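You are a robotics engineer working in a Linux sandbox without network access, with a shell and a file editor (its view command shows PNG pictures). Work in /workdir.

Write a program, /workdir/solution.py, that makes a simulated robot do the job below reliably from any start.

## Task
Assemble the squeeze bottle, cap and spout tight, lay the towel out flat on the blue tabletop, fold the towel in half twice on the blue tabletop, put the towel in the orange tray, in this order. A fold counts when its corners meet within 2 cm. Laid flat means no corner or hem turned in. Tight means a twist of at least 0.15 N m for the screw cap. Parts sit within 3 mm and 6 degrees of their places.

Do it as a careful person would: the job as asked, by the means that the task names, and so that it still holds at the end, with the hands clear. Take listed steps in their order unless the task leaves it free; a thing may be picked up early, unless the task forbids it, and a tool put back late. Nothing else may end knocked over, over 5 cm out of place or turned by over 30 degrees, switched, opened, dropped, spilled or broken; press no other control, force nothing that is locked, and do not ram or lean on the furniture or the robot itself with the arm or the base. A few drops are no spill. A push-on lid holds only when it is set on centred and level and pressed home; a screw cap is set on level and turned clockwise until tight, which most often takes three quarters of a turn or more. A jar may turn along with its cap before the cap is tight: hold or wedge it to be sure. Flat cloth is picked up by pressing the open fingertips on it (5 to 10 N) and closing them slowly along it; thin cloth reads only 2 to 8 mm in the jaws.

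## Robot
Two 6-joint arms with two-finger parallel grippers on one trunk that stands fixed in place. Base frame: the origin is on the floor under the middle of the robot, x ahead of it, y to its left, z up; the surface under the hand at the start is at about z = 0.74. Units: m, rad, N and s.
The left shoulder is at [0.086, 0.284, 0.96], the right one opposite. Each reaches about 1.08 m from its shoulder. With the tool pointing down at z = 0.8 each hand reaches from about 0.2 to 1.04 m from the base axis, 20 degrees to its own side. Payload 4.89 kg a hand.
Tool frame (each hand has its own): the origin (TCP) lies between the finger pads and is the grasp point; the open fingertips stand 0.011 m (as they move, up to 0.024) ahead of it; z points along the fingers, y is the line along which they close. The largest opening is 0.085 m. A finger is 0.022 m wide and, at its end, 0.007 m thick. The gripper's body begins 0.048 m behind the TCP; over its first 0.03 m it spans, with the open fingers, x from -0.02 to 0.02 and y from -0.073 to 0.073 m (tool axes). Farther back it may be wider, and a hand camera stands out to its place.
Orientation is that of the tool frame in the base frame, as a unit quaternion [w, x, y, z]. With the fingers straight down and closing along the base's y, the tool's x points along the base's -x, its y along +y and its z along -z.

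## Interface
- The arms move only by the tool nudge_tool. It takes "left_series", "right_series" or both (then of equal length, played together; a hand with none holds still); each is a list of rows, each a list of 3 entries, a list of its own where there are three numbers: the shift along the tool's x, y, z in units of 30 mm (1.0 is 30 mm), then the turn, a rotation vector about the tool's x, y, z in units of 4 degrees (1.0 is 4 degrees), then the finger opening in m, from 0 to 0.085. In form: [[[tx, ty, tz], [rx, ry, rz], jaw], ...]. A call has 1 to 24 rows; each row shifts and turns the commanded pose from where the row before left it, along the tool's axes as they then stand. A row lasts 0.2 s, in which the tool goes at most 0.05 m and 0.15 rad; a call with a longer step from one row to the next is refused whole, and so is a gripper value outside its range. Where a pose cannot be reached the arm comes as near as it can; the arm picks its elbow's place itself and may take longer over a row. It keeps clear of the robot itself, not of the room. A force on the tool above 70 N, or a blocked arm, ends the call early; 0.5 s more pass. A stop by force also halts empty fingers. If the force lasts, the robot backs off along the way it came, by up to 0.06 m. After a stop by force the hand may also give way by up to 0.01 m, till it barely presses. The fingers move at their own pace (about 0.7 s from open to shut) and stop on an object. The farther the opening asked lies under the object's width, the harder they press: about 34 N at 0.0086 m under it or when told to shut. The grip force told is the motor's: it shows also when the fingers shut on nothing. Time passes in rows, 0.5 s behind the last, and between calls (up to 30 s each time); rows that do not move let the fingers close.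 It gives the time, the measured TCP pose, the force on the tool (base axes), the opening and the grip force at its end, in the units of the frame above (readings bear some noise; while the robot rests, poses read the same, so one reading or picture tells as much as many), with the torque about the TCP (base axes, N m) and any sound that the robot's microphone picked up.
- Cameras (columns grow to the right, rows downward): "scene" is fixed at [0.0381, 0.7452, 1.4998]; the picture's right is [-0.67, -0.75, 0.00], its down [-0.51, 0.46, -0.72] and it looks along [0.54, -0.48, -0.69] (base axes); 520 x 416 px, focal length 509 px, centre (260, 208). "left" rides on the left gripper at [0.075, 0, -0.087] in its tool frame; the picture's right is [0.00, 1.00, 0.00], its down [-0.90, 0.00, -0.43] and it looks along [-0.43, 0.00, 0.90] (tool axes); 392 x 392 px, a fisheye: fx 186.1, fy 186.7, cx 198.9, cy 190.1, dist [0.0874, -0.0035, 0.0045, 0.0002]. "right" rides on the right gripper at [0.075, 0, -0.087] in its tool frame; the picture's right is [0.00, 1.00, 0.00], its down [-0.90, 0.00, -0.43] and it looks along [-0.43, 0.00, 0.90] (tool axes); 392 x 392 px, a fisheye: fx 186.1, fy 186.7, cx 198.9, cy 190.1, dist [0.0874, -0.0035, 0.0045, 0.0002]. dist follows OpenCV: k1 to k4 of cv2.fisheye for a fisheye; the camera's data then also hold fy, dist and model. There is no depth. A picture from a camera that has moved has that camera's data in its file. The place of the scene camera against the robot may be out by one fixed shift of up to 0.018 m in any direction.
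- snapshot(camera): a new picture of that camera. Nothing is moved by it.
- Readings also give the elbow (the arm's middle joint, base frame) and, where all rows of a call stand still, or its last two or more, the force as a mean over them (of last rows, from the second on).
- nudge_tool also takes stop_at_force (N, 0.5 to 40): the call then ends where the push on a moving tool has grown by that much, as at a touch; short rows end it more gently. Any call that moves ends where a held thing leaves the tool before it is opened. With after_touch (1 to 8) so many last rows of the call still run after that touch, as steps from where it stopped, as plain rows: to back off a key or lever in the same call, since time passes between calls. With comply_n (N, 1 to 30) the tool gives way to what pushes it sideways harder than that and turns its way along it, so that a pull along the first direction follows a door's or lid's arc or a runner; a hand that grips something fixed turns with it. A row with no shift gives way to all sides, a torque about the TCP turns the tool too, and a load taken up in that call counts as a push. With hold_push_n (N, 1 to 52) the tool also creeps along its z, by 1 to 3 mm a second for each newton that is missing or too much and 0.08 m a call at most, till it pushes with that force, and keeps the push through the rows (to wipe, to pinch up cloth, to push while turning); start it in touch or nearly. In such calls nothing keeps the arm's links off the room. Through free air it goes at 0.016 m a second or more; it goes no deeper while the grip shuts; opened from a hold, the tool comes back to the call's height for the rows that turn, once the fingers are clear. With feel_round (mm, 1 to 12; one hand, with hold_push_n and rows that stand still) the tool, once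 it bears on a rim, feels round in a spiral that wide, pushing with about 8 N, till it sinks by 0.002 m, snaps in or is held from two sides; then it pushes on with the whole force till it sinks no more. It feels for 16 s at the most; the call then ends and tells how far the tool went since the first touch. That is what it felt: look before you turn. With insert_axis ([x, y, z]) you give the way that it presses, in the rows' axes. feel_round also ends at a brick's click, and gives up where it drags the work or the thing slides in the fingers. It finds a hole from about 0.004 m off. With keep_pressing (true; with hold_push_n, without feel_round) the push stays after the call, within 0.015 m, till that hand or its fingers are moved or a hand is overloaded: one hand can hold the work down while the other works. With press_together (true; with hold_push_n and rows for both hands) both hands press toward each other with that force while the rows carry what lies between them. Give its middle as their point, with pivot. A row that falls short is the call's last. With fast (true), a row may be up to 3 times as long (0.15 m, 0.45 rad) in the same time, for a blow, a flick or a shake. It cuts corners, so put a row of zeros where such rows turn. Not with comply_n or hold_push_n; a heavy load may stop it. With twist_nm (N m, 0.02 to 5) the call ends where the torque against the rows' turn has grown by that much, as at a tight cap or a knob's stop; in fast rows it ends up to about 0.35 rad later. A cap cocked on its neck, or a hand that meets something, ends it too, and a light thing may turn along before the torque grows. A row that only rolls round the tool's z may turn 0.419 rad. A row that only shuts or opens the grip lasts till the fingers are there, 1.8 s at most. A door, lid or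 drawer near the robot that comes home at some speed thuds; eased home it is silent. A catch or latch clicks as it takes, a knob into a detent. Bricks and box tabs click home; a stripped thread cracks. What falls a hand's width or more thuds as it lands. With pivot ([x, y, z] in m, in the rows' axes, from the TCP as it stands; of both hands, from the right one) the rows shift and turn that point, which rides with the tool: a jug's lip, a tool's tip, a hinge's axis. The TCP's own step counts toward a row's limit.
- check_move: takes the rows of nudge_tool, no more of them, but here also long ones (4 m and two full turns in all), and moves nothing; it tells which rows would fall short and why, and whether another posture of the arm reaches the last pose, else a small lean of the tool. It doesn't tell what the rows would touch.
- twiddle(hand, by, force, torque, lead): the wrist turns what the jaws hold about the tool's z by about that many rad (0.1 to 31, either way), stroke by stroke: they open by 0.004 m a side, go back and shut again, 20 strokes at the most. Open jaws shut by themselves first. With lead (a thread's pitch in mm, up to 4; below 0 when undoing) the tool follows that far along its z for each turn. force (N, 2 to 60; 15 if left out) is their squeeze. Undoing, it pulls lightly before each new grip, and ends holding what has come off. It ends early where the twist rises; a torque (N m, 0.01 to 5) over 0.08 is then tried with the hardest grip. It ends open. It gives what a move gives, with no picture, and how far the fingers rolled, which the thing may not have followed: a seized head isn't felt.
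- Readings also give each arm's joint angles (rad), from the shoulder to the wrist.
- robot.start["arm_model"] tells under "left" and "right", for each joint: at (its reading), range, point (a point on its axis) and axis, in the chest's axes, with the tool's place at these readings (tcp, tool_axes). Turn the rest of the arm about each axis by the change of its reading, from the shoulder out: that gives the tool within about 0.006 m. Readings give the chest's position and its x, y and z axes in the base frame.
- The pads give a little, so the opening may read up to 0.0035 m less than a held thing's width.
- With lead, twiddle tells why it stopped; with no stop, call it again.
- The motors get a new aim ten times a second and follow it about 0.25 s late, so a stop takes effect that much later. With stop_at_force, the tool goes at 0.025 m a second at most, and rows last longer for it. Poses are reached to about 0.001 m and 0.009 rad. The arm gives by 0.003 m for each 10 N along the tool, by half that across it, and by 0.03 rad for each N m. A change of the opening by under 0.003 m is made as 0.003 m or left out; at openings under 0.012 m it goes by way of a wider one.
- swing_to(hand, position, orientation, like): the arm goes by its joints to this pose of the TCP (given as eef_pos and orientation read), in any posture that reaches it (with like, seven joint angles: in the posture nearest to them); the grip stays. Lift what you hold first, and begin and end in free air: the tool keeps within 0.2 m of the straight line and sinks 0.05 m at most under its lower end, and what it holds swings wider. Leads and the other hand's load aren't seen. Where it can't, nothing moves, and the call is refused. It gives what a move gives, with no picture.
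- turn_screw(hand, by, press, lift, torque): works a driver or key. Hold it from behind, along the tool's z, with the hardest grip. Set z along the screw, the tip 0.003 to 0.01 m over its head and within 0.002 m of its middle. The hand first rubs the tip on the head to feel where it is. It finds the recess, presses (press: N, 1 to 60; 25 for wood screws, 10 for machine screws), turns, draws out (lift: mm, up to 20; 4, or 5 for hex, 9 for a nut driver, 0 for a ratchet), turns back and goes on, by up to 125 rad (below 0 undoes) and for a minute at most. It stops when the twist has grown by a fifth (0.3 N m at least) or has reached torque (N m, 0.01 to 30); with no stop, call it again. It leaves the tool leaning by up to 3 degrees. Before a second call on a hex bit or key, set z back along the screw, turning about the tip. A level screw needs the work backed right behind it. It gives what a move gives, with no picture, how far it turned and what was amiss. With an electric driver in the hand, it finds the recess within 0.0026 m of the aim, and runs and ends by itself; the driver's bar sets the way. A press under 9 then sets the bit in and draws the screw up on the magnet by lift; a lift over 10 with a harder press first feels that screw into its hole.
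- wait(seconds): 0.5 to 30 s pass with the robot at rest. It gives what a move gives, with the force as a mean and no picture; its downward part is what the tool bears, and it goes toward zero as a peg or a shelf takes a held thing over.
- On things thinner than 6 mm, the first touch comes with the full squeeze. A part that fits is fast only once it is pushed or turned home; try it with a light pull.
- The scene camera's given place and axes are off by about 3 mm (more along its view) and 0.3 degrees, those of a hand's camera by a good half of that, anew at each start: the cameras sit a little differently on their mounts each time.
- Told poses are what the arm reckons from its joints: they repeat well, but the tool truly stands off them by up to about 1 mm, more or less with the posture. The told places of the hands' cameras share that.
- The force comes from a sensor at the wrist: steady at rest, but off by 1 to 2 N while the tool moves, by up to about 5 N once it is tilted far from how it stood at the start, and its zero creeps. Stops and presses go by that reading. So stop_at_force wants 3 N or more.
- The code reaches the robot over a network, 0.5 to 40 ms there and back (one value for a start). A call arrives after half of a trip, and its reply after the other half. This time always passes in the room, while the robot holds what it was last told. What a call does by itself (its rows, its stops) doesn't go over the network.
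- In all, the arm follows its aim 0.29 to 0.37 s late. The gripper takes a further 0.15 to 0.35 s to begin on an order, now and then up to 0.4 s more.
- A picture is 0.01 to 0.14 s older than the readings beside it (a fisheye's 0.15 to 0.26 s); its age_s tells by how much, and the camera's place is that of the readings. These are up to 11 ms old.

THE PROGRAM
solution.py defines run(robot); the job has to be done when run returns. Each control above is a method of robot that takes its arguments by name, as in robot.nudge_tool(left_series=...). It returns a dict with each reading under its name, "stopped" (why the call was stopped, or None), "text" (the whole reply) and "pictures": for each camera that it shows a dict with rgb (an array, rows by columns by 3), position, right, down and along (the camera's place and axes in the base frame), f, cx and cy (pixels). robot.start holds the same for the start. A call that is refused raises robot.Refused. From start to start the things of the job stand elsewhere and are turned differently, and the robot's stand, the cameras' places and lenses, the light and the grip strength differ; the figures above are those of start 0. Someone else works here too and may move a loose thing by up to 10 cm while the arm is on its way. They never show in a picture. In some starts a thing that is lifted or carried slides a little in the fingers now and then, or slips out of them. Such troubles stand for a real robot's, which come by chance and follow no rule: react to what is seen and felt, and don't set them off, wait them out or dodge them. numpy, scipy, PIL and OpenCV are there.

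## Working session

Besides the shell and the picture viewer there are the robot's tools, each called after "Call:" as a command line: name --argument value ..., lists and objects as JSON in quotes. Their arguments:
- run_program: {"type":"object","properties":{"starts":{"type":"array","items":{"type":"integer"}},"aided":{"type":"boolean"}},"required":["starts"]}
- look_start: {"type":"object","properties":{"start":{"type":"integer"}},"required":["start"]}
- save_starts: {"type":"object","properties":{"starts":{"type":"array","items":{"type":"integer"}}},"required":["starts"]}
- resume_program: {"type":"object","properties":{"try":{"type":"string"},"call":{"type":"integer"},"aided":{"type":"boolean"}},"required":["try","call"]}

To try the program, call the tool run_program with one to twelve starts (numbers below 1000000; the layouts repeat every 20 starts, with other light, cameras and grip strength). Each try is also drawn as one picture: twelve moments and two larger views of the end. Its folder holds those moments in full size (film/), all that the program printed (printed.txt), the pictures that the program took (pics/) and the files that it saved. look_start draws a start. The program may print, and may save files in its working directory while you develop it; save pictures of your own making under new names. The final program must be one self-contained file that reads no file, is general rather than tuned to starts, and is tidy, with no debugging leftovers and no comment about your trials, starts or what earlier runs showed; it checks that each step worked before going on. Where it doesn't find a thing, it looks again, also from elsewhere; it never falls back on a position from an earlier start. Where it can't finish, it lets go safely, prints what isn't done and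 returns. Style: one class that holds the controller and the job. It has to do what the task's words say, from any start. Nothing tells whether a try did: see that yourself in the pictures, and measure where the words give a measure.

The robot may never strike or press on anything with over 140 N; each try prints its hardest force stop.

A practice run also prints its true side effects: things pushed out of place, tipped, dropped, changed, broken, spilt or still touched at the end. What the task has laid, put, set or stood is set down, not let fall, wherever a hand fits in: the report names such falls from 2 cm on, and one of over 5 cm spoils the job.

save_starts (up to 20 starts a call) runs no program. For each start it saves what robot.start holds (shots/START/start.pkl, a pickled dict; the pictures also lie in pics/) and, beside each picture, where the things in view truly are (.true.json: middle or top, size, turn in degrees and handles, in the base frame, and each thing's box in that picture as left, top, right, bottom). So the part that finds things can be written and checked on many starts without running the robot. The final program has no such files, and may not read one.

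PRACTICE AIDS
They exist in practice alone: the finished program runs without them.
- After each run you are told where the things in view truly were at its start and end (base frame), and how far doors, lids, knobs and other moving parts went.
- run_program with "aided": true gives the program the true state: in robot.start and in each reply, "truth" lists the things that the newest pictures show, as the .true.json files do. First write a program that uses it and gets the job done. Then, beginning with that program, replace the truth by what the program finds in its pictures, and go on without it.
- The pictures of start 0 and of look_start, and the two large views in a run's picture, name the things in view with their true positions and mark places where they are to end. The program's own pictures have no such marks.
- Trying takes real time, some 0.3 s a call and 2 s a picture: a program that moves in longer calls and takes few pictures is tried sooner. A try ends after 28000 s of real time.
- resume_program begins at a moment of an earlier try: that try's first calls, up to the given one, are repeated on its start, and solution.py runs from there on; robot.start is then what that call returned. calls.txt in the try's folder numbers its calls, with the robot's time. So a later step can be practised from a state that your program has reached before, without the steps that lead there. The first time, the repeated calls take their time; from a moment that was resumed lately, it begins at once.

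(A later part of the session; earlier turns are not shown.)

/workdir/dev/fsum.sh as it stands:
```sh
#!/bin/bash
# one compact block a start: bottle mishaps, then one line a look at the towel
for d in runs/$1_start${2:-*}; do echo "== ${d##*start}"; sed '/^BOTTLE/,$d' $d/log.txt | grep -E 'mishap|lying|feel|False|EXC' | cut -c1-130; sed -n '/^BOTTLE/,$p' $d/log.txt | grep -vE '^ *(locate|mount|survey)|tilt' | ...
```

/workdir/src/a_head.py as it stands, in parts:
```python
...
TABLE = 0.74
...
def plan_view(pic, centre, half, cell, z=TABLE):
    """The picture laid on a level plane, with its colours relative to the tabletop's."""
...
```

Call:
run_program --starts '[101,104,107,110,113,116,102,105,108,111,114,119]' --aided true

```text
start 101: the program ran to its end; ended at 556 s after 219 calls; force stops 0; side effects: none; picture: runs/049_start101/film.png
truly, at the start (base frame, m): squeeze bottle middle [0.709, 0.279, 0.804], turned -47.0 degrees; dip tube middle [0.813, 0.19, 0.806], turned -91.0 degrees; screw cap middle [0.541, 0.322, 0.752], turned -48.0 degrees; spout middle [0.808, 0.135, 0.806], turned -91.0 degrees; towel middle [0.66, -0.019, 0.758], its own corners [[0.591, -0.079, 0.741], [0.664, -0.137, 0.741], [0.642, 0.078, 0.741], [0.619, 0.098, 0.741]], 26% lying open; blue tabletop top [0.77, -0.05, 0.74], turned 90.0 degrees; tray top [0.66, -0.415, 0.744], turned -90.0 degrees; dip tube holder middle [0.813, 0.166, 0.765], turned -91.0 degrees; orange tray middle [0.66, -0.415, 0.757], turned -90.0 degrees
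truly, at the end (base frame, m): squeeze bottle middle [0.661, 0.346, 0.804], turned -50.0 degrees; screw cap middle [0.661, 0.346, 0.867], turned -63.0 degrees; spout middle [0.669, 0.346, 0.896], turned 0.0 degrees; towel middle [0.665, -0.412, 0.748], its own corners [[0.563, -0.488, 0.745], [0.559, -0.481, 0.747], [0.556, -0.483, 0.75], [0.556, -0.471, 0.75]], 26% lying open; blue tabletop top [0.77, -0.05, 0.74], turned 90.0 degrees; tray top [0.66, -0.415, 0.744], turned -90.0 degrees; orange tray middle [0.66, -0.415, 0.757], turned -90.0 degrees; stoppers carton middle [0.92, -0.5, 0.767], turned -84.0 degrees; washed medium beaker middle [1.028, -0.4, 0.787], turned -77.0 degrees; ph strips carton middle [0.89, -0.65, 0.755], turned -87.0 degrees; washed large beaker middle [1.04, -0.51, 0.796], turned -66.0 degrees; washed medium beaker middle [1.04, -0.31, 0.787], turned -88.0 degrees; washed small beaker middle [1.028, -0.22, 0.776], turned -99.0 degrees
The job is done.

start 104: the program ran to its end; ended at 633 s after 252 calls; force stops 0; side effects: none; picture: runs/049_start104/film.png
truly, at the start (base frame, m): squeeze bottle middle [0.379, 0.202, 0.804], turned -117.0 degrees; dip tube middle [0.682, 0.395, 0.806], turned -114.0 degrees; screw cap middle [0.503, 0.467, 0.752], turned -27.0 degrees; spout middle [0.657, 0.347, 0.806], turned -114.0 degrees; towel middle [0.626, 0.058, 0.757], its own corners [[0.571, -0.016, 0.741], [0.641, -0.055, 0.749], [0.626, 0.189, 0.741], [0.561, 0.201, 0.741]], 26% lying open; blue tabletop top [0.67, 0.05, 0.74], turned 90.0 degrees; tray top [0.56, -0.315, 0.744], turned -90.0 degrees; dip tube holder middle [0.673, 0.373, 0.765], turned -114.0 degrees; orange tray middle [0.56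, -0.315, 0.757], turned -90.0 degrees
truly, at the end (base frame, m): squeeze bottle middle [0.383, 0.437, 0.804], turned -115.0 degrees; screw cap middle [0.383, 0.437, 0.867], turned -18.0 degrees; spout middle [0.392, 0.436, 0.896], turned -3.0 degrees; towel middle [0.562, -0.313, 0.748], its own corners [[0.457, -0.392, 0.745], [0.457, -0.386, 0.746], [0.455, -0.386, 0.75], [0.462, -0.375, 0.752]], 25% lying open; blue tabletop top [0.67, 0.05, 0.74], turned 90.0 degrees; tray top [0.56, -0.315, 0.744], turned -90.0 degrees; orange tray middle [0.56, -0.315, 0.757], turned -90.0 degrees; stoppers carton middle [0.82, -0.4, 0.767], turned -84.0 degrees; washed medium beaker middle [0.928, -0.3, 0.787], turned -77.0 degrees; ph strips carton middle [0.79, -0.55, 0.755], turned -87.0 degrees; washed large beaker middle [0.94, -0.41, 0.796], turned -66.0 degrees; washed medium beaker middle [0.94, -0.21, 0.787], turned -88.0 degrees; dip tube holder middle [0.673, 0.373, 0.765], turned -114.0 degrees; washed small beaker middle [0.928, -0.12, 0.776], turned -99.0 degrees
The job is done.

start 107: the program ran to its end; ended at 553 s after 214 calls; force stops 0; side effects: none; picture: runs/049_start107/film.png
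truly, at the start (base frame, m): squeeze bottle middle [0.511, 0.254, 0.804], turned -60.0 degrees; dip tube middle [0.602, 0.37, 0.806], turned -80.0 degrees; screw cap middle [0.508, 0.405, 0.752], turned -54.0 degrees; spout middle [0.608, 0.315, 0.806], turned -80.0 degrees; towel middle [0.502, 0.027, 0.758], its own corners [[0.456, -0.05, 0.741], [0.541, -0.086, 0.743], [0.49, 0.156, 0.741], [0.396, 0.106, 0.741]], 29% lying open; blue tabletop top [0.67, 0.0, 0.74], turned 90.0 degrees; tray top [0.56, -0.365, 0.744], turned -90.0 degrees; dip tube holder middle [0.606, 0.346, 0.765], turned -80.0 degrees; lens tissues carton middle [0.79, 0.59, 0.757], turned -93.0 degrees; squeeze bottle leaflet middle [0.841, 0.21, 0.873], turned -90.0 degrees
truly, at the end (base frame, m): squeeze bottle middle [0.383, 0.391, 0.804], turned -62.0 degrees; screw cap middle [0.383, 0.391, 0.867], turned -32.0 degrees; spout middle [0.392, 0.391, 0.896], turned -1.0 degrees; towel middle [0.554, -0.367, 0.747], its own corners [[0.453, -0.446, 0.745], [0.452, -0.44, 0.746], [0.45, -0.443, 0.749], [0.448, -0.439, 0.749]], 26% lying open; blue tabletop top [0.67, 0.0, 0.74], turned 90.0 degrees; tray top [0.56, -0.365, 0.744], turned -90.0 degrees; orange tray middle [0.56, -0.365, 0.757], turned -90.0 degrees; stoppers carton middle [0.82, -0.45, 0.767], turned -84.0 degrees; dip tube holder middle [0.606, 0.346, 0.765], turned -80.0 degrees; washed medium beaker middle [0.928, -0.35, 0.787], turned -77.0 degrees; ph strips carton middle [0.79, -0.6, 0.755], turned -87.0 degrees; washed large beaker middle [0.94, -0.46, 0.796], turned -66.0 degrees; washed medium beaker middle [0.94, -0.26, 0.787], turned -88.0 degrees; washed small beaker middle [0.928, -0.17, 0.776], turned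 -99.0 degrees
The job is done.

start 110: the program ran to its end; ended at 620 s after 242 calls; force stops 0; side effects: none; picture: runs/049_start110/film.png
truly, at the start (base frame, m): squeeze bottle middle [0.512, 0.364, 0.804], turned -92.0 degrees; dip tube middle [0.74, 0.384, 0.806], turned -88.0 degrees; screw cap middle [0.547, 0.563, 0.752], turned -125.0 degrees; spout middle [0.738, 0.33, 0.806], turned -88.0 degrees; towel middle [0.538, 0.097, 0.758], its own corners [[0.479, 0.042, 0.741], [0.535, -0.025, 0.741], [0.548, 0.201, 0.741], [0.434, 0.189, 0.741]], 28% lying open; blue tabletop top [0.67, 0.1, 0.74], turned 90.0 degrees; tray top [0.56, -0.265, 0.744], turned -90.0 degrees; dip tube holder middle [0.741, 0.36, 0.765], turned -88.0 degrees; squeeze bottle leaflet middle [0.899, 0.335, 0.873], turned -88.0 degrees; lens tissues carton middle [0.79, 0.69, 0.757], turned -93.0 degrees
truly, at the end (base frame, m): squeeze bottle middle [0.446, 0.479, 0.804], turned -100.0 degrees; screw cap middle [0.446, 0.479, 0.867], turned 164.0 degrees; spout middle [0.455, 0.479, 0.896], turned -1.0 degrees; towel middle [0.471, 0.087, 0.742], its own corners [[0.616, -0.136, 0.743], [0.366, -0.096, 0.76], [0.322, 0.307, 0.741], [0.623, 0.29, 0.753]], 96% lying open; blue tabletop top [0.67, 0.1, 0.74], turned 90.0 degrees; tray top [0.56, -0.265, 0.744], turned -90.0 degrees; dip tube holder middle [0.741, 0.36, 0.765], turned -88.0 degrees; orange tray middle [0.56, -0.265, 0.757], turned -90.0 degrees

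start 113: the program ran to its end; ended at 327 s after 208 calls; force stops 0; side effects: wu cap on the floor; picture: runs/049_start113/film.png
truly, at the start (base frame, m): squeeze bottle middle [0.606, 0.296, 0.804], turned 128.0 degrees; dip tube middle [0.806, 0.298, 0.806], turned -103.0 degrees; screw cap middle [0.717, 0.259, 0.752], turned 17.0 degrees; spout middle [0.79, 0.246, 0.806], turned -103.0 degrees; towel middle [0.679, 0.034, 0.758], its own corners [[0.578, 0.003, 0.741], [0.64, -0.066, 0.741], [0.734, 0.152, 0.741], [0.671, 0.176, 0.741]], 26% lying open; blue tabletop top [0.77, -0.05, 0.74], turned 90.0 degrees; tray top [0.66, -0.415, 0.744], turned -90.0 degrees; dip tube holder middle [0.8, 0.275, 0.765], turned -103.0 degrees; orange tray middle [0.66, -0.415, 0.757], turned -90.0 degrees
truly, at the end (base frame, m): squeeze bottle middle [0.571, 0.34, 0.804], turned 128.0 degrees; dip tube middle [0.571, 0.34, 0.81], turned -102.0 degrees; screw cap middle [0.711, 1.909, 0.017], turned 67.0 degrees; spout middle [0.79, 0.246, 0.806], turned -103.0 degrees; towel middle [0.616, -0.009, 0.756], its own corners [[0.595, 0.182, 0.741], [0.568, 0.14, 0.749], [0.649, -0.171, 0.741], [0.651, -0.073, 0.741]], 30% lying open; blue tabletop top [0.77, -0.05, 0.74], turned 90.0 degrees; tray top [0.66, -0.415, 0.744], turned -90.0 degrees; orange tray middle [0.66, -0.415, 0.757], turned -90.0 degrees; dip tube holder middle [0.8, 0.275, 0.765], turned -103.0 degrees
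Stopped: the cap is not in sight
Not done: assembling the bottle, laying the towel out, folding the towel, putting the towel in the tray

start 116: the program ran to its end; ended at 556 s after 217 calls; force stops 0; side effects: none; picture: runs/049_start116/film.png
truly, at the start (base frame, m): squeeze bottle middle [0.542, 0.478, 0.804], turned 86.0 degrees; dip tube middle [0.705, 0.334, 0.806], turned -99.0 degrees; screw cap middle [0.521, 0.327, 0.752], turned 121.0 degrees; spout middle [0.693, 0.281, 0.806], turned -99.0 degrees; towel middle [0.616, 0.048, 0.759], its own corners [[0.533, 0.008, 0.741], [0.573, -0.058, 0.741], [0.649, 0.158, 0.741], [0.578, 0.179, 0.741]], 27% lying open; blue tabletop top [0.67, 0.05, 0.74], turned 90.0 degrees; tray top [0.56, -0.315, 0.744], turned -90.0 degrees; dip tube holder middle [0.701, 0.311, 0.765], turned -99.0 degrees; lens tissues carton middle [0.79, 0.64, 0.757], turned -93.0 degrees; orange tray middle [0.56, -0.315, 0.757], turned -90.0 degrees; wash powder carton middle [0.93, 0.65, 0.82], turned -96.0 degrees; squeeze bottle leaflet middle [0.886, 0.255, 0.873], turned -97.0 degrees
truly, at the end (base frame, m): squeeze bottle middle [0.541, 0.479, 0.804], turned 87.0 degrees; screw cap middle [0.541, 0.479, 0.867], turned 114.0 degrees; spout middle [0.55, 0.478, 0.896], turned -3.0 degrees; towel middle [0.448, 0.044, 0.749], its own corners [[0.603, -0.081, 0.741], [0.369, -0.166, 0.745], [0.593, 0.152, 0.741], [0.359, 0.211, 0.754]], 52% lying open; blue tabletop top [0.67, 0.05, 0.74], turned 90.0 degrees; tray top [0.56, -0.315, 0.744], turned -90.0 degrees; dip tube holder middle [0.701, 0.311, 0.765], turned -99.0 degrees; squeeze bottle leaflet middle [0.886, 0.255, 0.873],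 turned -97.0 degrees; orange tray middle [0.56, -0.315, 0.757], turned -90.0 degrees

start 102: the program ran to its end; ended at 524 s after 215 calls; force stops 0; side effects: none; picture: runs/049_start102/film.png
truly, at the start (base frame, m): squeeze bottle middle [0.644, 0.335, 0.804], turned -56.0 degrees; dip tube middle [0.761, 0.293, 0.806], turned -125.0 degrees; screw cap middle [0.47, 0.34, 0.752], turned -121.0 degrees; spout middle [0.727, 0.251, 0.806], turned -125.0 degrees; towel middle [0.616, 0.037, 0.759], its own corners [[0.534, 0.012, 0.741], [0.553, -0.058, 0.752], [0.684, 0.139, 0.741], [0.577, 0.173, 0.741]], 29% lying open; blue tabletop top [0.72, 0.0, 0.74], turned 90.0 degrees; tray top [0.61, -0.365, 0.744], turned -90.0 degrees; dip tube holder middle [0.747, 0.273, 0.765], turned -125.0 degrees; lens tissues carton middle [0.84, 0.59, 0.757], turned -93.0 degrees; wash powder carton middle [0.98, 0.6, 0.82], turned -96.0 degrees; orange tray middle [0.61, -0.365, 0.757], turned -90.0 degrees
truly, at the end (base frame, m): squeeze bottle middle [0.578, 0.401, 0.804], turned -56.0 degrees; screw cap middle [0.578, 0.401, 0.867], turned -143.0 degrees; spout middle [0.586, 0.401, 0.896], turned 0.0 degrees; towel middle [0.61, -0.366, 0.747], its own corners [[0.503, -0.44, 0.745], [0.504, -0.436, 0.747], [0.501, -0.434, 0.749], [0.501, -0.431, 0.75]], 26% lying open; blue tabletop top [0.72, 0.0, 0.74], turned 90.0 degrees; tray top [0.61, -0.365, 0.744], turned -90.0 degrees; orange tray middle [0.61, -0.365, 0.757], turned -90.0 degrees; stoppers carton middle [0.87, -0.45, 0.767], turned -84.0 degrees; washed medium beaker middle [0.978, -0.35, 0.787], turned -77.0 degrees; ph strips carton middle [0.84, -0.6, 0.755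], turned -87.0 degrees; washed large beaker middle [0.99, -0.46, 0.796], turned -66.0 degrees; washed medium beaker middle [0.99, -0.26, 0.787], turned -88.0 degrees; washed small beaker middle [0.978, -0.17, 0.776], turned -99.0 degrees
The job is done.

start 105: the program ran to its end; ended at 699 s after 248 calls; force stops 0; side effects: none; picture: runs/049_start105/film.png
truly, at the start (base frame, m): squeeze bottle middle [0.573, 0.496, 0.804], turned -69.0 degrees; dip tube middle [0.697, 0.352, 0.806], turned -124.0 degrees; screw cap middle [0.459, 0.248, 0.752], turned -114.0 degrees; spout middle [0.663, 0.309, 0.806], turned -124.0 degrees; towel middle [0.618, 0.1, 0.757], its own corners [[0.553, 0.05, 0.741], [0.592, -0.015, 0.741], [0.666, 0.214, 0.741], [0.573, 0.239, 0.741]], 30% lying open; blue tabletop top [0.67, 0.05, 0.74], turned 90.0 degrees; tray top [0.56, -0.315, 0.744], turned -90.0 degrees; dip tube holder middle [0.684, 0.332, 0.765], turned -124.0 degrees; orange tray middle [0.56, -0.315, 0.757], turned -90.0 degrees
truly, at the end (base frame, m): squeeze bottle middle [0.471, 0.442, 0.804], turned -69.0 degrees; screw cap middle [0.471, 0.442, 0.867], turned -121.0 degrees; spout middle [0.479, 0.442, 0.896], turned -1.0 degrees; towel middle [0.553, -0.308, 0.748], its own corners [[0.445, -0.382, 0.749], [0.443, -0.377, 0.751], [0.441, -0.368, 0.751], [0.441, -0.357, 0.751]], 27% lying open; blue tabletop top [0.67, 0.05, 0.74], turned 90.0 degrees; tray top [0.56, -0.315, 0.744], turned -90.0 degrees; orange tray middle [0.56, -0.315, 0.757], turned -90.0 degrees; stoppers carton middle [0.82, -0.4, 0.767], turned -84.0 degrees; washed medium beaker middle [0.928, -0.3, 0.787], turned -77.0 degrees; ph strips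 carton middle [0.79, -0.55, 0.755], turned -87.0 degrees; washed large beaker middle [0.94, -0.41, 0.796], turned -66.0 degrees; washed medium beaker middle [0.94, -0.21, 0.787], turned -88.0 degrees; dip tube holder middle [0.684, 0.332, 0.765], turned -124.0 degrees; washed small beaker middle [0.928, -0.12, 0.776], turned -99.0 degrees
The job is done.

start 108: the program ran to its end; ended at 555 s after 225 calls; force stops 0; side effects: none; picture: runs/049_start108/film.png
truly, at the start (base frame, m): squeeze bottle middle [0.769, 0.507, 0.804], turned -169.0 degrees; dip tube middle [0.853, 0.354, 0.806], turned -82.0 degrees; screw cap middle [0.878, 0.471, 0.752], turned 98.0 degrees; spout middle [0.856, 0.299, 0.806], turned -82.0 degrees; towel middle [0.715, 0.13, 0.758], its own corners [[0.654, 0.076, 0.741], [0.708, 0.01, 0.742], [0.744, 0.239, 0.741], [0.645, 0.209, 0.741]], 27% lying open; blue tabletop top [0.77, 0.05, 0.74], turned 90.0 degrees; tray top [0.66, -0.315, 0.744], turned -90.0 degrees; orange tray middle [0.66, -0.315, 0.757], turned -90.0 degrees
truly, at the end (base frame, m): squeeze bottle middle [0.575, 0.439, 0.804], turned -173.0 degrees; screw cap middle [0.575, 0.439, 0.867], turned 69.0 degrees; spout middle [0.584, 0.439, 0.896], turned 0.0 degrees; towel middle [0.66, -0.314, 0.749], its own corners [[0.557, -0.398, 0.745], [0.555, -0.392, 0.746], [0.551, -0.384, 0.749], [0.557, -0.358, 0.75]], 26% lying open; blue tabletop top [0.77, 0.05, 0.74], turned 90.0 degrees; tray top [0.66, -0.315, 0.744], turned -90.0 degrees; orange tray middle [0.66, -0.315, 0.757], turned -90.0 degrees; stoppers carton middle [0.92, -0.4, 0.767], turned -84.0 degrees; washed medium beaker middle [1.028, -0.3, 0.787],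 turned -77.0 degrees; ph strips carton middle [0.89, -0.55, 0.755], turned -87.0 degrees; washed large beaker middle [1.04, -0.41, 0.796], turned -66.0 degrees; washed medium beaker middle [1.04, -0.21, 0.787], turned -88.0 degrees; washed small beaker middle [1.028, -0.12, 0.776], turned -99.0 degrees
The job is done.

start 111: the program ran to its end; ended at 834 s after 303 calls; force stops 0; side effects: none; picture: runs/049_start111/film.png
truly, at the start (base frame, m): squeeze bottle middle [0.563, 0.45, 0.804], turned 16.0 degrees; dip tube middle [0.825, 0.409, 0.806], turned -76.0 degrees; screw cap middle [0.699, 0.416, 0.752], turned -53.0 degrees; spout middle [0.835, 0.355, 0.806], turned -76.0 degrees; towel middle [0.66, 0.14, 0.759], its own corners [[0.598, 0.081, 0.741], [0.662, 0.02, 0.753], [0.663, 0.249, 0.741], [0.582, 0.251, 0.741]], 23% lying open; blue tabletop top [0.77, 0.1, 0.74], turned 90.0 degrees; tray top [0.66, -0.265, 0.744], turned -90.0 degrees
truly, at the end (base frame, m): squeeze bottle middle [0.533, 0.49, 0.804], turned 11.0 degrees; screw cap middle [0.533, 0.49, 0.867], turned -67.0 degrees; spout middle [0.541, 0.489, 0.896], turned -11.0 degrees; towel middle [0.534, 0.096, 0.746], its own corners [[0.381, 0.007, 0.644], [0.535, 0.101, 0.741], [0.631, 0.319, 0.754], [0.636, 0.042, 0.741]], 38% lying open; blue tabletop top [0.77, 0.1, 0.74], turned 90.0 degrees; tray top [0.66, -0.265, 0.744], turned -90.0 degrees; dip tube holder middle [0.832, 0.385, 0.765], turned -76.0 degrees; orange tray middle [0.66, -0.265, 0.757], turned -90.0 degrees

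start 114: the program ran to its end; ended at 809 s after 498 calls; force stops 0; side effects: none; picture: runs/049_start114/film.png
truly, at the start (base frame, m): squeeze bottle middle [0.553, 0.513, 0.804], turned -150.0 degrees; dip tube middle [0.71, 0.377, 0.806], turned -89.0 degrees; screw cap middle [0.5, 0.3, 0.752], turned 158.0 degrees; spout middle [0.707, 0.323, 0.806], turned -89.0 degrees; towel middle [0.548, 0.145, 0.758], its own corners [[0.51, 0.069, 0.741], [0.589, 0.033, 0.741], [0.523, 0.255, 0.741], [0.436, 0.195, 0.741]], 29% lying open; blue tabletop top [0.67, 0.1, 0.74], turned 90.0 degrees; tray top [0.56, -0.265, 0.744], turned -90.0 degrees; dip tube holder middle [0.711, 0.353, 0.765], turned -89.0 degrees; orange tray middle [0.56, -0.265, 0.757], turned -90.0 degrees
truly, at the end (base frame, m): squeeze bottle middle [0.475, 0.491, 0.804], turned 31.0 degrees; dip tube middle [0.47, 0.486, 0.822], turned 121.0 degrees; screw cap middle [0.46, 0.279, 0.752], turned -38.0 degrees; spout middle [0.707, 0.323, 0.806], turned -91.0 degrees; towel middle [0.523, 0.149, 0.76], its own corners [[0.495, 0.183, 0.742], [0.603, 0.123, 0.746], [0.569, 0.218, 0.747], [0.534, 0.204, 0.746]], 18% lying open; blue tabletop top [0.67, 0.1, 0.74], turned 90.0 degrees; tray top [0.56, -0.265, 0.744], turned -90.0 degrees; dip tube holder middle [0.711, 0.353, 0.765], turned -89.0 degrees; orange tray middle [0.56, -0.265, 0.757], turned -90.0 degrees

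start 119: the program ran to its end; ended at 578 s after 242 calls; force stops 0; side effects: none; picture: runs/049_start119/film.png
truly, at the start (base frame, m): squeeze bottle middle [0.539, 0.102, 0.804], turned -130.0 degrees; dip tube middle [0.756, 0.256, 0.806], turned -60.0 degrees; screw cap middle [0.916, 0.267, 0.752], turned -115.0 degrees; spout middle [0.78, 0.207, 0.806], turned -60.0 degrees; towel middle [0.704, -0.059, 0.757], its own corners [[0.633, -0.117, 0.741], [0.701, -0.177, 0.741], [0.711, 0.067, 0.741], [0.67, 0.088, 0.741]], 26% lying open; blue tabletop top [0.82, -0.1, 0.74], turned 90.0 degrees; tray top [0.71, -0.465, 0.744], turned -90.0 degrees; orange tray middle [0.71, -0.465, 0.757], turned -90.0 degrees; dip tube holder middle [0.769, 0.235, 0.765], turned -60.0 degrees
truly, at the end (base frame, m): squeeze bottle middle [0.618, 0.29, 0.804], turned -130.0 degrees; screw cap middle [0.618, 0.29, 0.867], turned -162.0 degrees; spout middle [0.626, 0.29, 0.896], turned 2.0 degrees; towel middle [0.715, -0.463, 0.747], its own corners [[0.61, -0.533, 0.745], [0.61, -0.532, 0.747], [0.605, -0.529, 0.749], [0.605, -0.528, 0.751]], 26% lying open; blue tabletop top [0.82, -0.1, 0.74], turned 90.0 degrees; tray top [0.71, -0.465, 0.744], turned -90.0 degrees; orange tray middle [0.71, -0.465, 0.757], turned -90.0 degrees; stoppers carton middle [0.97, -0.55, 0.767], turned -84.0 degrees; washed medium beaker middle [1.078, -0.45, 0.787], turned -77.0 degrees; ph strips carton middle [0.94, -0.7, 0.755], turned -87.0 degrees; washed large beaker middle [1.09, -0.56, 0.796], turned -66.0 degrees; washed medium beaker middle [1.09, -0.36, 0.787], turned -88.0 degrees; washed small beaker middle [1.078, -0.27, 0.776], turned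 -99.0 degrees
The job is done.
```

```bash
cd /workdir; dev/fsum.sh 049
```

```text
== 101
BOTTLE 116 245.9
118 t 250 0.26 0.809 [93, 29] ;-;h-1 F;p[.15, .28];s0.078
130 t 286 0.85 0.768 ;-;h1 T;p[.24, .24];slack .08
143 t 337 0.89 0.771 ;-;h-1 T;p[.24, .24];s-0.0
156 t 377 0.86 0.745 ;-;slide
167 t 399 0.99 0.745 ;folds 0 0.3204 0.4451 0.978 0.0102;p[.24, .24]
180 t 441 0.52 0.755 [7, 8] ;folds 1 0.1649 0.4551 0.9558 0.0124;sense 1;p[.24, .36];p[.36, .36]
199 t 506 0.25 0.76 [6, 7, 7, 6, 8, 3];folds 2 0.2287 0.1635 0.975 .85;scooped .71;lifted .36
217 t 555 0.26 0.764 [8, 10, 5, 19, 11, 12];folds 2 0.2246 0.1666 0.9762 .75;END 555.9 [T, T, T, T];

== 102
BOTTLE 120 250.8
122 t 255 0.29 0.804 [73] ;-;h-1 F;p[.32, .53];s0.038
135 t 300 0.79 0.772 ;-;h1 T;p[.25, .25];slack -.09
148 t 338 0.9 0.77 ;-;h-1 T;p[.32, .25];slack -.11
161 t 376 0.84 0.747 ;-;slide
170 t 396 1.0 0.745 ;folds 0 0.321 0.448 0.986 .87;p[.55, .47]
181 t 432 0.5 0.756 [7, 9] ;folds 1 0.1659 0.457 0.9611 0.0125;sense 1;p[.35, .32]
197 t 477 0.26 0.762 [6, 10, 5, 9, 6, 2];folds 2 0.231 0.168 0.9736 0.0104;scooped .73;lifted .4
213 t 523 0.26 0.757 [5, 7, 4, 10, 7, 3];folds 2 0.2257 0.1681 0.9783 .99;END 523.9 [T, T, T, T];

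== 104
BOTTLE 125 268.8
127 t 273 0.26 0.795 [81, 66] ;-;h-1 F;p[.24, .24];s0.021
140 t 313 0.85 0.773 ;-;h1 T;p[.24, .24];slack .08
155 t 355 0.9 0.769 ;-;h-1 T;p[.24, .24];slack -.1
168 t 391 0.84 0.747 ;-;h1 T;p[.24, .24];slack -.33
181 t 433 0.91 0.77 ;-;h-1 T;p[0.0, .24];p[.2, .24];slack -.14
195 t 484 0.82 0.748 ;-;slide
205 t 506 1.0 0.748 ;folds 0 0.3221 0.4511 0.9748 0.0106;p[.24, .24]
216 t 538 0.52 0.755 [7, 7] ;folds 1 0.1652 0.458 0.9549 0.013;sense 1;p[.41, .31]
232 t 583 0.26 0.76 [12, 10, 3, 8, 5, 2];folds 2 0.2315 0.1675 0.963 0.0136;scooped .65;lifted .41
250 t 632 0.25 0.771 [6, 8, 4, 19, 13, 13];folds 2 0.223 0.166 0.9833 .95;END 632.7 [T, T, T, T];

== 105
BOTTLE 117 250.1
119 t 254 0.3 0.806 [76, 96] ;-;h-1 F;p[0.0, .43];p[0.0, .43];p[.17, .43];s0.029;mishap the towel is not in the fingers
137 t 327 0.28 0.787 [77] ;-;h1 F;p[.24, .17];s0.092
152 t 374 0.61 0.773 ;-;h-1 F;p[.19, .24];s0.018
165 t 436 0.89 0.765 ;-;h1 F;p[.19, .19];slack .18
178 t 488 0.91 0.767 ;-;h-1 T;p[0.0, .29];p[.17, .29];slack -.6
194 t 546 0.86 0.746 ;-;slide
203 t 567 1.0 0.746 ;folds 0 0.3234 0.452 0.9811 .92;p[.29, .29]
214 t 602 0.5 0.755 [5, 5] ;folds 1 0.1672 0.46 0.956 0.0115;sense 1;p[.31, .41]
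230 t 652 0.27 0.755 [5, 6, 3, 7, 5, 2];folds 2 0.2331 0.1662 0.9707 .9;scooped .43;lifted .36
246 t 698 0.27 0.768 [6, 15, 9, 25, 20, 11];folds 2 0.227 0.1741 0.9632 .96;END 699.4 [T, T, T, T];

== 107
BOTTLE 111 252.1
113 t 256 0.29 0.807 [92] ;-;h-1 F;p[.24, .59];s0.030
126 t 306 0.77 0.773 ;-;h1 F;p[.24, .24];slack .28
141 t 356 0.91 0.769 ;-;h-1 T;p[.24, .24];slack -.18
154 t 393 0.84 0.743 ;-;slide
165 t 416 1.0 0.747 ;folds 0 0.3237 0.451 0.9821 .9;p[.24, .24]
178 t 452 0.5 0.755 [7, 4] ;folds 1 0.1678 0.4591 0.9554 0.0125;sense 1;p[.51, .43]
194 t 503 0.26 0.756 [6, 4, 5, 5, 6, 2];folds 2 0.2323 0.1673 0.9684 0.0107;scooped .43;lifted .41
212 t 552 0.26 0.759 [6, 6, 5, 9, 5, 4];folds 2 0.23 0.166 0.9943 .86;END 553.1 [T, T, T, T];

== 108
BOTTLE 121 256.9
123 t 261 0.27 0.804 [85] 
125 t 262 0.27 0.804 [85] ;-;h-1 F;p[.44, .88];s0.059
139 t 307 0.72 0.768 ;-;h1 F;p[.24, .24];slack .43
152 t 355 0.89 0.768 ;-;h-1 T;p[.24, .24];slack -.11
167 t 396 0.85 0.746 ;-;slide
176 t 416 1.0 0.746 ;folds 0 0.3217 0.446 0.9821 .86;p[.24, .32]
187 t 454 0.5 0.76 [4, 8] ;folds 1 0.164 0.4589 0.958 0.0186;sense 1;p[.36, .44]
204 t 504 0.26 0.762 [7, 6, 2, 6, 5, 3];folds 2 0.2319 0.165 0.9705 0.0112;scooped .44;lifted .4
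223 t 554 0.26 0.777 [6, 16, 9, 40, 34, 27];folds 2 0.224 0.167 0.9702 .98;END 554.6 [T, T, T, T];

== 110
   22 mishap stopped in row 8 (left hand): the held thing left the tool; the commanded pose is now the measured one
BOTTLE 132 288.0
134 t 292 0.28 0.805 [87] ;-;h-1 F;p[.17, .61];s0.033
149 t 339 0.81 0.765 ;-;h1 F;p[.23, .4];slack .55
162 t 381 0.9 0.769 ;-;h-1 T;p[.27, .23];slack -.12;mishap a pose is out of reach
176 t 422 0.9 0.746 ;-;slide
185 t 443 1.0 0.745 ;folds 0 0.3238 0.449 0.9807 .92;p[.23, .23]
197 t 475 0.52 0.755 [7, 5] ;folds 1 0.1672 0.458 0.9598 0.0129;sense 1;p[.44, .32]
213 t 526 0.3 0.77 [5, 27, 77, 82] ;-;h1 F;p[.21, .53];s0.105
228 t 577 0.3 0.805 [81] ;-;h-1 F;p[.44, .57];slack .15
241 t 619 0.96 0.761 ;EXC <run_path>.Stop: cap ;

== 111
BOTTLE 116 248.4
118 t 253 0.23 0.806 [89, 81] ;-;h-1 F;p[.48, .52];s0.081
132 t 294 0.51 0.779 ;-;h1 F;p[.24, .24];s0.039
145 t 337 0.89 0.772 ;-;h-1 F;p[.2, .2];s0.014
157 t 370 0.88 0.769 ;-;h1 T;p[.24, .24];slack -.43
170 t 412 0.91 0.768 ;-;h-1 T;p[.24, .24];slack -.11
184 t 462 0.85 0.744 ;-;slide
193 t 482 1.0 0.744 ;folds 0 0.3218 0.4481 0.9806 .89;p[.24, .24]
204 t 513 0.52 0.755 [5, 7] ;folds 1 0.166 0.455 0.9597 0.011;sense 1;p[.36, .88];mishap a pose is out of reach
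219 t 560 0.24 0.78 [9, 74, 66, 72, 64, 7];-;h1 F;p[.24, .16];s0.067
233 t 598 0.77 0.77 ;-;h-1 F;p[.24, .2];s0.038
246 t 636 0.7 0.765 ;-;h1 F;p[.2, .2];s0.062
260 t 679 0.87 0.761 ;-;h-1 F right;p[.24, .2];s0.059
275 t 727 0.62 0.768 ;-;h1 F;p[.16, 0.0];p[.16, 0.0];p[.16, 0.0];mishap the towel is not in the fingers
285 t 770 0.62 0.765 ;-;h1 F;p[.28, 0.0];p[.28, .12];s0.065;mishap the towel is not in the fingers
302 t 833 0.38 0.776 ;EXC <run_path>.Stop: cap ;

== 113
   72 mishap stopped in row 9 (left hand): the held thing left the tool; the commanded pose is now the measured one
 lying 99 cap [0.5907, 0.0917] 161 base 0.0 score 0.7104 ([0.589, 0.091, 0.754], 175)
 lying 116 cap [0.5929, 0.5382] 76 base 0.0 score 0.7113 ([0.593, 0.54, 0.752], 180)
   124 mishap stopped in row 16 (left hand): the held thing left the tool; the commanded pose is now the measured one
END 327.4 [False, False, False, False]

== 114
 lying 166 bottle [0.5682, 0.5718] 48 base 0.0 score 0.8393 ([0.56, 0.565, 0.768], 90)
   166 mishap the bottle is not as it was
 lying 196 bottle [0.5672, 0.5722] 48 base 0.0 score 0.8406 ([0.56, 0.565, 0.768], 90)
 lying 204 bottle [0.5672, 0.5718] 48 base 0.0 score 0.8417 ([0.56, 0.565, 0.768], 90)
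 lying 222 bottle [0.4408, 0.0426] 126 base 0.0 score 0.7894 ([0.446, 0.036, 0.768], 90)
EXC <run_path>.Stop: cap ['guarded:1632', 'f:1676', 'run:1467', 'do_bottle:1665', 'do_bottle:1116', 'find:1534', 'find:844', 'surv

== 116
BOTTLE 108 237.9
110 t 242 0.27 0.805 [77, 74] ;-;h-1 F;p[.2, .56];s0.069
124 t 285 0.59 0.775 ;-;h1 F;p[.24, .24];s0.047
137 t 323 0.87 0.77 ;-;h-1 T;p[.24, .24];slack -.06
152 t 362 0.87 0.746 ;-;slide
161 t 383 0.99 0.745 ;folds 0 0.324 0.445 0.9796 0.0104;p[.24, .24]
173 t 415 0.5 0.756 [9, 10] ;folds 1 0.167 0.457 0.9574 0.0134;sense 1;p[.36, .36]
189 t 465 0.29 0.768 [81, 79, 7, 8, 74, 72];-;h1 F;p[.24, .52];s0.099
203 t 510 0.4 0.77 [57, 52] ;-;h-1 F;p[.4, .32];s-0.038
216 t 556 0.52 0.778 ;EXC <run_path>.Stop: cap ;

== 119
BOTTLE 128 260.2
130 t 264 0.26 0.796 [91, 46] ;-;h-1 F;p[.2, .72];s0.032
144 t 318 0.74 0.773 ;-;h1 F;p[.2, .2];slack .44
159 t 369 0.9 0.767 ;-;h-1 T;p[.24, .24];slack -.17
174 t 420 0.85 0.745 ;-;slide
183 t 440 1.0 0.745 ;folds 0 0.3221 0.4471 0.9793 .99;p[.24, .24]
194 t 472 0.5 0.755 [6, 8] ;folds 1 0.1651 0.4581 0.9574 0.0123;sense 1;p[.36, .32];mishap a pose is out of reach;mishap a pose is out of reach;mishap a pose is out of reach;mishap a pose is out of re
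222 t 529 0.27 0.753 [2, 7, 5, 7, 5, 5];folds 2 0.228 0.164 0.9849 .58;scooped .6;lifted .36
240 t 577 0.26 0.757 [2, 8, 6, 9, 8, 2];folds 2 0.2262 0.166 0.9857 .73;END 578.1 [T, T, T, T];
```

```bash
cd /workdir; cut -c1-200 runs/049_start114/log.txt | grep -v survey | sed -n '1,44p'; grep survey runs/049_start114/log.txt | cut -c1-250 | sed -n '1,3p;9,11p'; for s in 110 111 119; do grep "out of reach" runs/049_start$s/trace.txt | cut -c1-470 | head -3; done
```

```text
 locate 12 bottle 0 err [-2.6, 2.4]
 locate 14 bottle 0 err [-2.8, 2.3]
      27 squeeze bottle [0.474, 0.485, 0.804] tilt 0
 locate 27 bottle 0 err [-2.4, 2.0]
 mount [-1.6468, -1.5651, -1.043]
 locate 43 tube  err [-0.1, -0.1]
      50 dip tube [0.504, 0.484, 0.958] tilt 0 inhand [-0.4, -0.3, 79.1]
 locate 50 bottle 0 err [0.1, 0.3]
      63 dip tube [0.474, 0.485, 0.81] tilt 0
 locate 63 bottle 1 err [0.1, -0.1]
 locate 71 cap  err [-1.2, -0.5]
      80 screw cap [0.506, 0.486, 0.958] tilt 75 inhand [-15.6, 1.2, 20.2]
      82 screw cap [0.737, 0.372, 0.957] tilt 75 inhand [-15.9, 0.7, 19.6]
      82 spout [0.708, 0.322, 0.806] tilt 4
      84 screw cap [0.737, 0.312, 0.957] tilt 75 inhand [-15.5, 0.7, 20.0]
      84 spout [0.708, 0.32, 0.806] tilt 7
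      86 screw cap [0.746, 0.332, 0.958] tilt 75 inhand [-15.0, 0.5, 19.9]
      86 spout [0.708, 0.321, 0.806] tilt 5
      88 screw cap [0.746, 0.272, 0.958] tilt 75 inhand [-15.8, 1.0, 19.7]
      88 spout [0.709, 0.32, 0.806] tilt 8
      90 screw cap [0.557, 0.283, 0.959] tilt 75 inhand [-15.7, 1.1, 19.2]
      90 spout [0.708, 0.323, 0.806] tilt 0
      92 screw cap [0.556, 0.223, 0.959] tilt 75 inhand [-15.1, 1.0, 19.4]
      94 screw cap [0.506, 0.486, 0.957] tilt 75 inhand [-15.3, 0.8, 19.8]
      96 screw cap [0.506, 0.426, 0.958] tilt 75 inhand [-15.5, 1.0, 19.5]
      99 screw cap [0.465, 0.561, 1.07] tilt 76 inhand [-15.6, 1.1, 19.5]
   101 heard: thud
      102 squeeze bottle [0.56, 0.565, 0.768] tilt 90
      102 dip tube [0.577, 0.578, 0.761] tilt 90
      102 screw cap [0.706, 0.661, 1.072] tilt 76 inhand [-15.3, 1.1, 19.4]
      105 screw cap [0.664, 0.341, 1.07] tilt 76 inhand [-15.2, 0.4, 19.8]
      109 screw cap [0.739, 0.384, 0.957] tilt 75 inhand [-16.0, 0.8, 20.0]
      111 screw cap [0.803, 0.715, 0.958] tilt 76 inhand [-15.5, 0.6, 19.8]
      113 screw cap [0.741, 0.315, 0.958] tilt 75 inhand [-15.9, 1.4, 20.2]
      115 screw cap [0.881, 0.497, 0.959] tilt 76 inhand [-14.9, 0.3, 19.5]
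      117 screw cap [0.882, 0.437, 0.959] tilt 76 inhand [-15.7, 1.0, 19.7]
      119 screw cap [0.836, 0.487, 0.958] tilt 76 inhand [-14.9, 0.5, 20.0]
      121 screw cap [0.836, 0.427, 0.959] tilt 76 inhand [-15.2, 0.2, 19.3]
      123 screw cap [0.821, 0.732, 0.957] tilt 76 inhand [-15.2, 0.9, 20.3]
      125 screw cap [0.822, 0.672, 0.958] tilt 76 inhand [-15.6, 1.0, 19.5]
      127 screw cap [0.738, 0.385, 0.958] tilt 76 inhand [-15.3, 0.9, 20.1]
      129 screw cap [0.738, 0.324, 0.958] tilt 76 inhand [-15.2, 0.3, 19.8]
      131 screw cap [0.805, 0.715, 0.959] tilt 75 inhand [-15.2, 0.8, 19.4]
      133 screw cap [0.804, 0.655, 0.958] tilt 75 inhand [-15.1, 0.9, 20.2]
 survey 10 edge 0.3112 tray [0.56, -0.2688] {'tube': [], 'cap': [[0.499, 0.306]], 'spout': [[0.704, 0.329]], 'bottle': [[0.554, 0.519], [0.709, 0.364], [0.769, 0.649]]}
 survey 107 edge 0.3112 tray [0.56, -0.2675] {'tube': [], 'cap': [[0.884, 0.691]], 'spout': [[0.706, 0.326], [0.711, 0.296]], 'bottle': [[0.709, 0.384], [0.774, 0.714], [0.709, 0.314]]}
 survey 148 edge 0.3112 tray [0.56, -0.2675] {'tube': [], 'cap': [[0.914, 0.601], [0.914, 0.631]], 'spout': [[0.706, 0.324]], 'bottle': [[0.549, 0.549], [0.709, 0.369], [0.574, 0.579]]}
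 survey 421 edge 0.3112 tray [0.56, -0.2675] {'tube': [], 'cap': [[0.459, 0.281]], 'spout': [[0.706, 0.329], [0.709, 0.299]], 'bottle': [[0.459, 0.034], [0.714, 0.374], [0.764, 0.654]]}
 survey 462 edge 0.3112 tray [0.56, -0.2675] {'tube': [], 'cap': [[0.454, 0.276], [0.474, 0.299]], 'spout': [[0.706, 0.329]], 'bottle': [[0.449, 0.019], [0.774, 0.644], [0.714, 0.364]]}
EXC <run_path>.Stop: cap ['guarded:1632', 'f:1676', 'run:1467', 'do_bottle:1665', 'do_bottle:1116', 'find:1534', 'find:844', 'survey:1661']
171 nudge_tool t=414.3 {} | l [0.291, 0.2767, 0.7732] F[1.2, -0.3, 0.0] T[0.06, 0.17, 0.02] w0.0344 | r [0.2849, -0.1001, 0.773] F[-0.6, -0.3, -1.3] T[0.04, -0.07, 0.01] w0.0344 ["left hand out of reach, approached as far as the arm can: row 3 (row 3: the arm would meet the robot's body; short by 0.005 m and 0.0 rad)"]
173 nudge_tool t=416.9 {} | l [0.2911, 0.2767, 0.7732] F[0.9, -0.5, 0.1] T[0.08, 0.14, 0.02] w0.0456 | r [0.2793, -0.1007, 0.7731] F[0.1, 0.0, -1.1] T[0.0, 0.04, 0.0] w0.0451 ["left hand out of reach, approached as far as the arm can: row 1 (row 1: the arm would meet the robot's body; short by 0.012 m and 0.0 rad)"]
211 nudge_tool t=542.2 {} | l [0.6434, 0.0947, 0.9241] F[-1.8, -0.6, -1.1] T[0.08, -0.12, 0.01] w0.0036 | r [0.5207, 0.0925, 0.9131] F[1.1, 1.5, -0.9] T[-0.22, -0.01, -0.05] w0.0040 ['right hand out of reach, approached as far as the arm can: row 11 (row 11: the arm would meet the other arm; short by 0.008 m and 0.0 rad)']
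206 nudge_tool t=510.2 {} | l [0.7223, -0.0483, 0.7742] F[1.4, 0.0, -0.6] T[-0.02, 0.17, -0.02] w0.0236 | r [0.7293, -0.1746, 0.7748] F[-0.5, -0.2, 1.3] T[-0.04, -0.13, -0.08] w0.0240 ['left hand out of reach, approached as far as the arm can: row 2 (row 2: joint 3 at its end (1 is at the shoulder); short by 0.007 m and 0.0 rad)']
208 nudge_tool t=512.6 {} | l [0.7229, -0.048, 0.7742] F[1.5, 0.1, -0.6] T[-0.04, 0.15, -0.03] w0.0304 | r [0.7326, -0.1745, 0.7749] F[-0.6, 0.1, 1.4] T[-0.1, -0.11, -0.05] w0.0300 ['left hand out of reach, approached as far as the arm can: row 1 (row 1: joint 3 at its end (1 is at the shoulder); short by 0.009 m and 0.0 rad)']
209 nudge_tool t=513.9 {} | l [0.7218, -0.047, 0.8142] F[1.9, 0.1, -0.8] T[-0.05, 0.23, -0.03] w0.0304 | r [0.7326, -0.1745, 0.8352] F[-0.3, -0.1, 0.9] T[-0.06, -0.06, -0.08] w0.0300 ['left hand out of reach, approached as far as the arm can: row 3 (row 3: joint 3 at its end (1 is at the shoulder); short by 0.02 m and 0.0 rad)']
```

```bash
cd /workdir; awk '$1>=63 && $1<=102' runs/049_start114/trace.txt | cut -c1-250 | sed 's/nudge_tool//; s/ T\[[^]]*\]//g'
```

```text
64  t=95.9 {} | l [0.5133, 0.306, 0.9356] F[0.2, -0.1, 0.2] w0.0396 []
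66  t=97.4 {} | l [0.5133, 0.2463, 0.9354] F[0.1, 0.3, -0.4] w0.0396 []
68  t=99.2 {} | l [0.5149, 0.3007, 0.9346] F[0.1, -0.4, 0.1] w0.0396 []
70  t=100.7 {} | l [0.5143, 0.2406, 0.9345] F[0.3, 0.6, 0.3] w0.0396 []
72  t=103.4 {} | l [0.4983, 0.2993, 0.8131] F[-0.1, 0.0, 0.2] w0.0508 []
73  t=105.9 {'stop_at_force': 4} | l [0.4994, 0.3, 0.7725] F[0.1, -0.1, 0.3] w0.0508 []
74  t=106.7 {} | l [0.4985, 0.2992, 0.7727] F[0.3, 0.1, 0.2] w0.0508 []
75  t=108.6 {} | l [0.4989, 0.2934, 0.7775] F[-1.2, -17.9, 11.3] w0.0336 []
76  t=110.1 {} | l [0.4982, 0.2987, 0.787] F[0.4, -0.1, -0.5] w0.0336 []
77 wait t=111.1 {'seconds': 0.5} | l [0.4982, 0.2987, 0.7871] F[0.2, -0.2, -0.6] w0.0336 | r [0.4006, -0.5197, 1.0395] F[0.2, 0.3, 0.3] w0.0853 []
78  t=112.4 {} | l [0.4994, 0.2939, 0.7917] F[0.3, 0.3, -0.2] w0.0336 []
79  t=115.5 {} | l [0.4904, 0.4848, 0.9782] F[0.3, -0.7, -0.7] w0.0336 []
81  t=120.2 {} | l [0.7212, 0.3714, 0.9767] F[-0.2, 0.2, -0.7] w0.0336 []
83  t=121.7 {} | l [0.7216, 0.3113, 0.9771] F[0.0, -0.3, -0.3] w0.0336 []
85  t=125.6 {} | l [0.731, 0.3314, 0.9779] F[0.0, -0.7, -0.7] w0.0336 []
87  t=127.1 {} | l [0.7302, 0.2709, 0.9777] F[0.4, 0.5, 0.1] w0.0336 []
89  t=131.6 {} | l [0.5413, 0.2818, 0.9782] F[0.8, -0.2, -0.4] w0.0336 []
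91  t=133.1 {} | l [0.5409, 0.2219, 0.9784] F[0.4, 0.2, -0.2] w0.0336 []
93  t=137.9 {} | l [0.4908, 0.4854, 0.9769] F[0.5, -0.6, -0.5] w0.0336 []
95  t=139.4 {} | l [0.4906, 0.4252, 0.9776] F[0.4, 0.6, -0.2] w0.0336 []
97  t=142.8 {} | l [0.4903, 0.4255, 1.0398] F[0.1, 0.2, -0.9] w0.0336 []
98  t=144.4 {} | l [0.4493, 0.56, 1.0894] F[0.3, -0.7, -0.6] w0.0336 | r [0.4501, -0.56, 1.0894] F[0.3, 0.9, -0.2] w0.0853 []
101  t=146.8 {} | l [0.6906, 0.6598, 1.0913] F[-0.4, -0.2, -0.3] w0.0336 | r [0.6903, -0.6602, 1.0917] F[-0.2, 0.5, -0.3] w0.0853 ['heard: thud']
```

View /workdir/runs/049_start114/film.png

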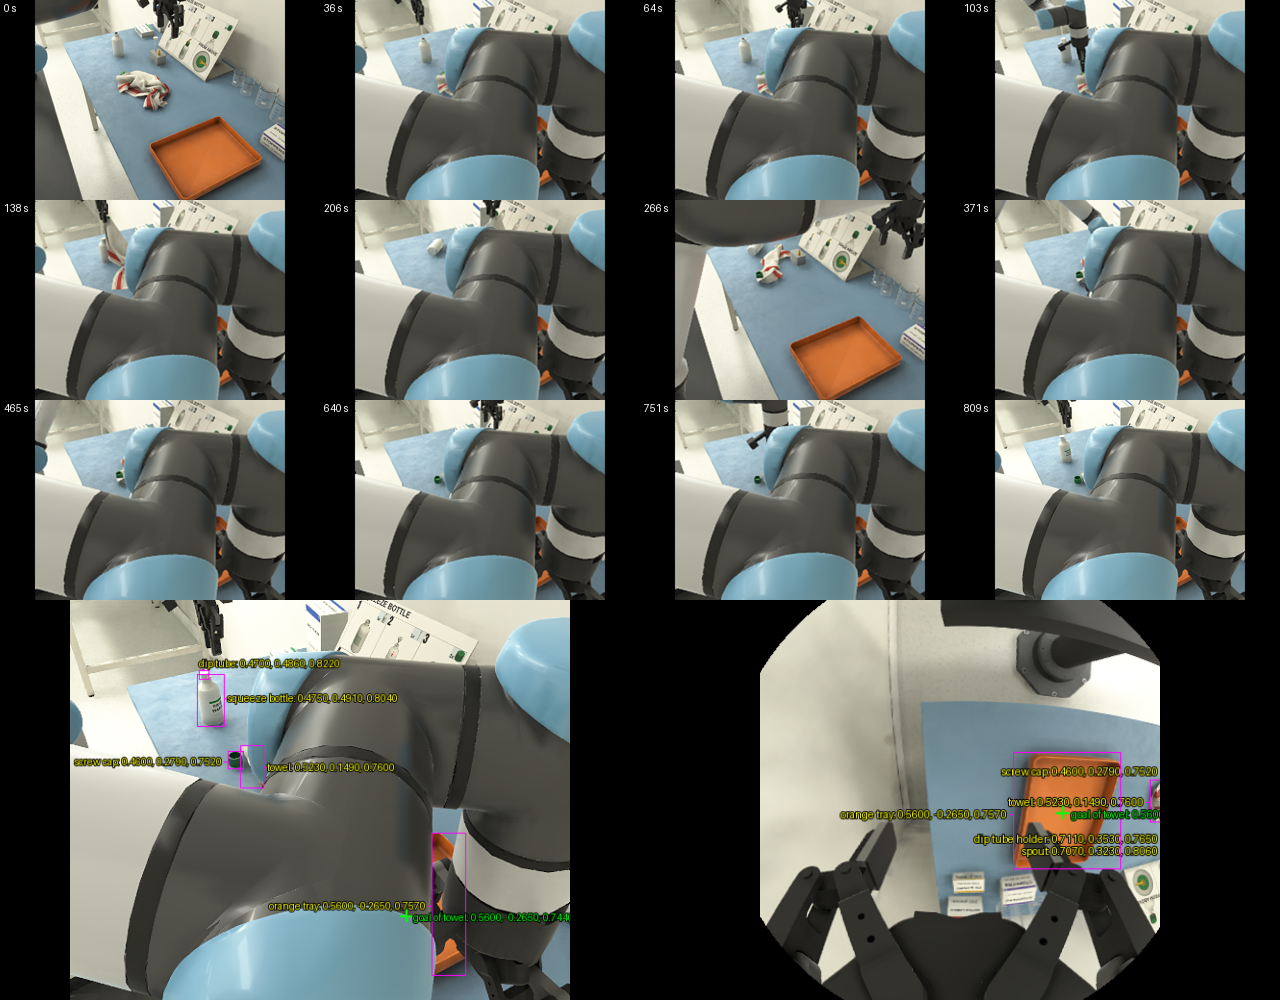

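```bash
cd /workdir; python - <<'EOF'
import pickle, numpy as np, cv2
exec(open("src/a_head.py").read())
d=pickle.load(open("runs/049_start114/p069.pkl","rb")); pic=d["pic"]
v=plan_view(pic,(.5,.3),.15,.0007,TABLE+.01)
t=cv2.imread("runs/049_start114/things010.png")
r,c=int((1.55-.5)/.0025),int((.85-.3)/.0025)
t=cv2.resize(t[r-60:r+60,c-60:c+60],v.rgb.shape[:2],interpolation=0)
d=pickle.load(open("runs/049_start114/p080.pkl","rb"))
cv2.imwrite("tmp/o.png",np.hstack([v.rgb[...,::-1],t,cv2.resize(d["pic"]["rgb"][...,::-1],v.rgb.shape[:2])]))
print(pickle.load(open("runs/049_start114/p080.pkl","rb"))["axes"].round(2))
EOF
```

```text
[[-1.  0.  0.]
 [ 0.  1.  0.]
 [ 0.  0. -1.]]
```

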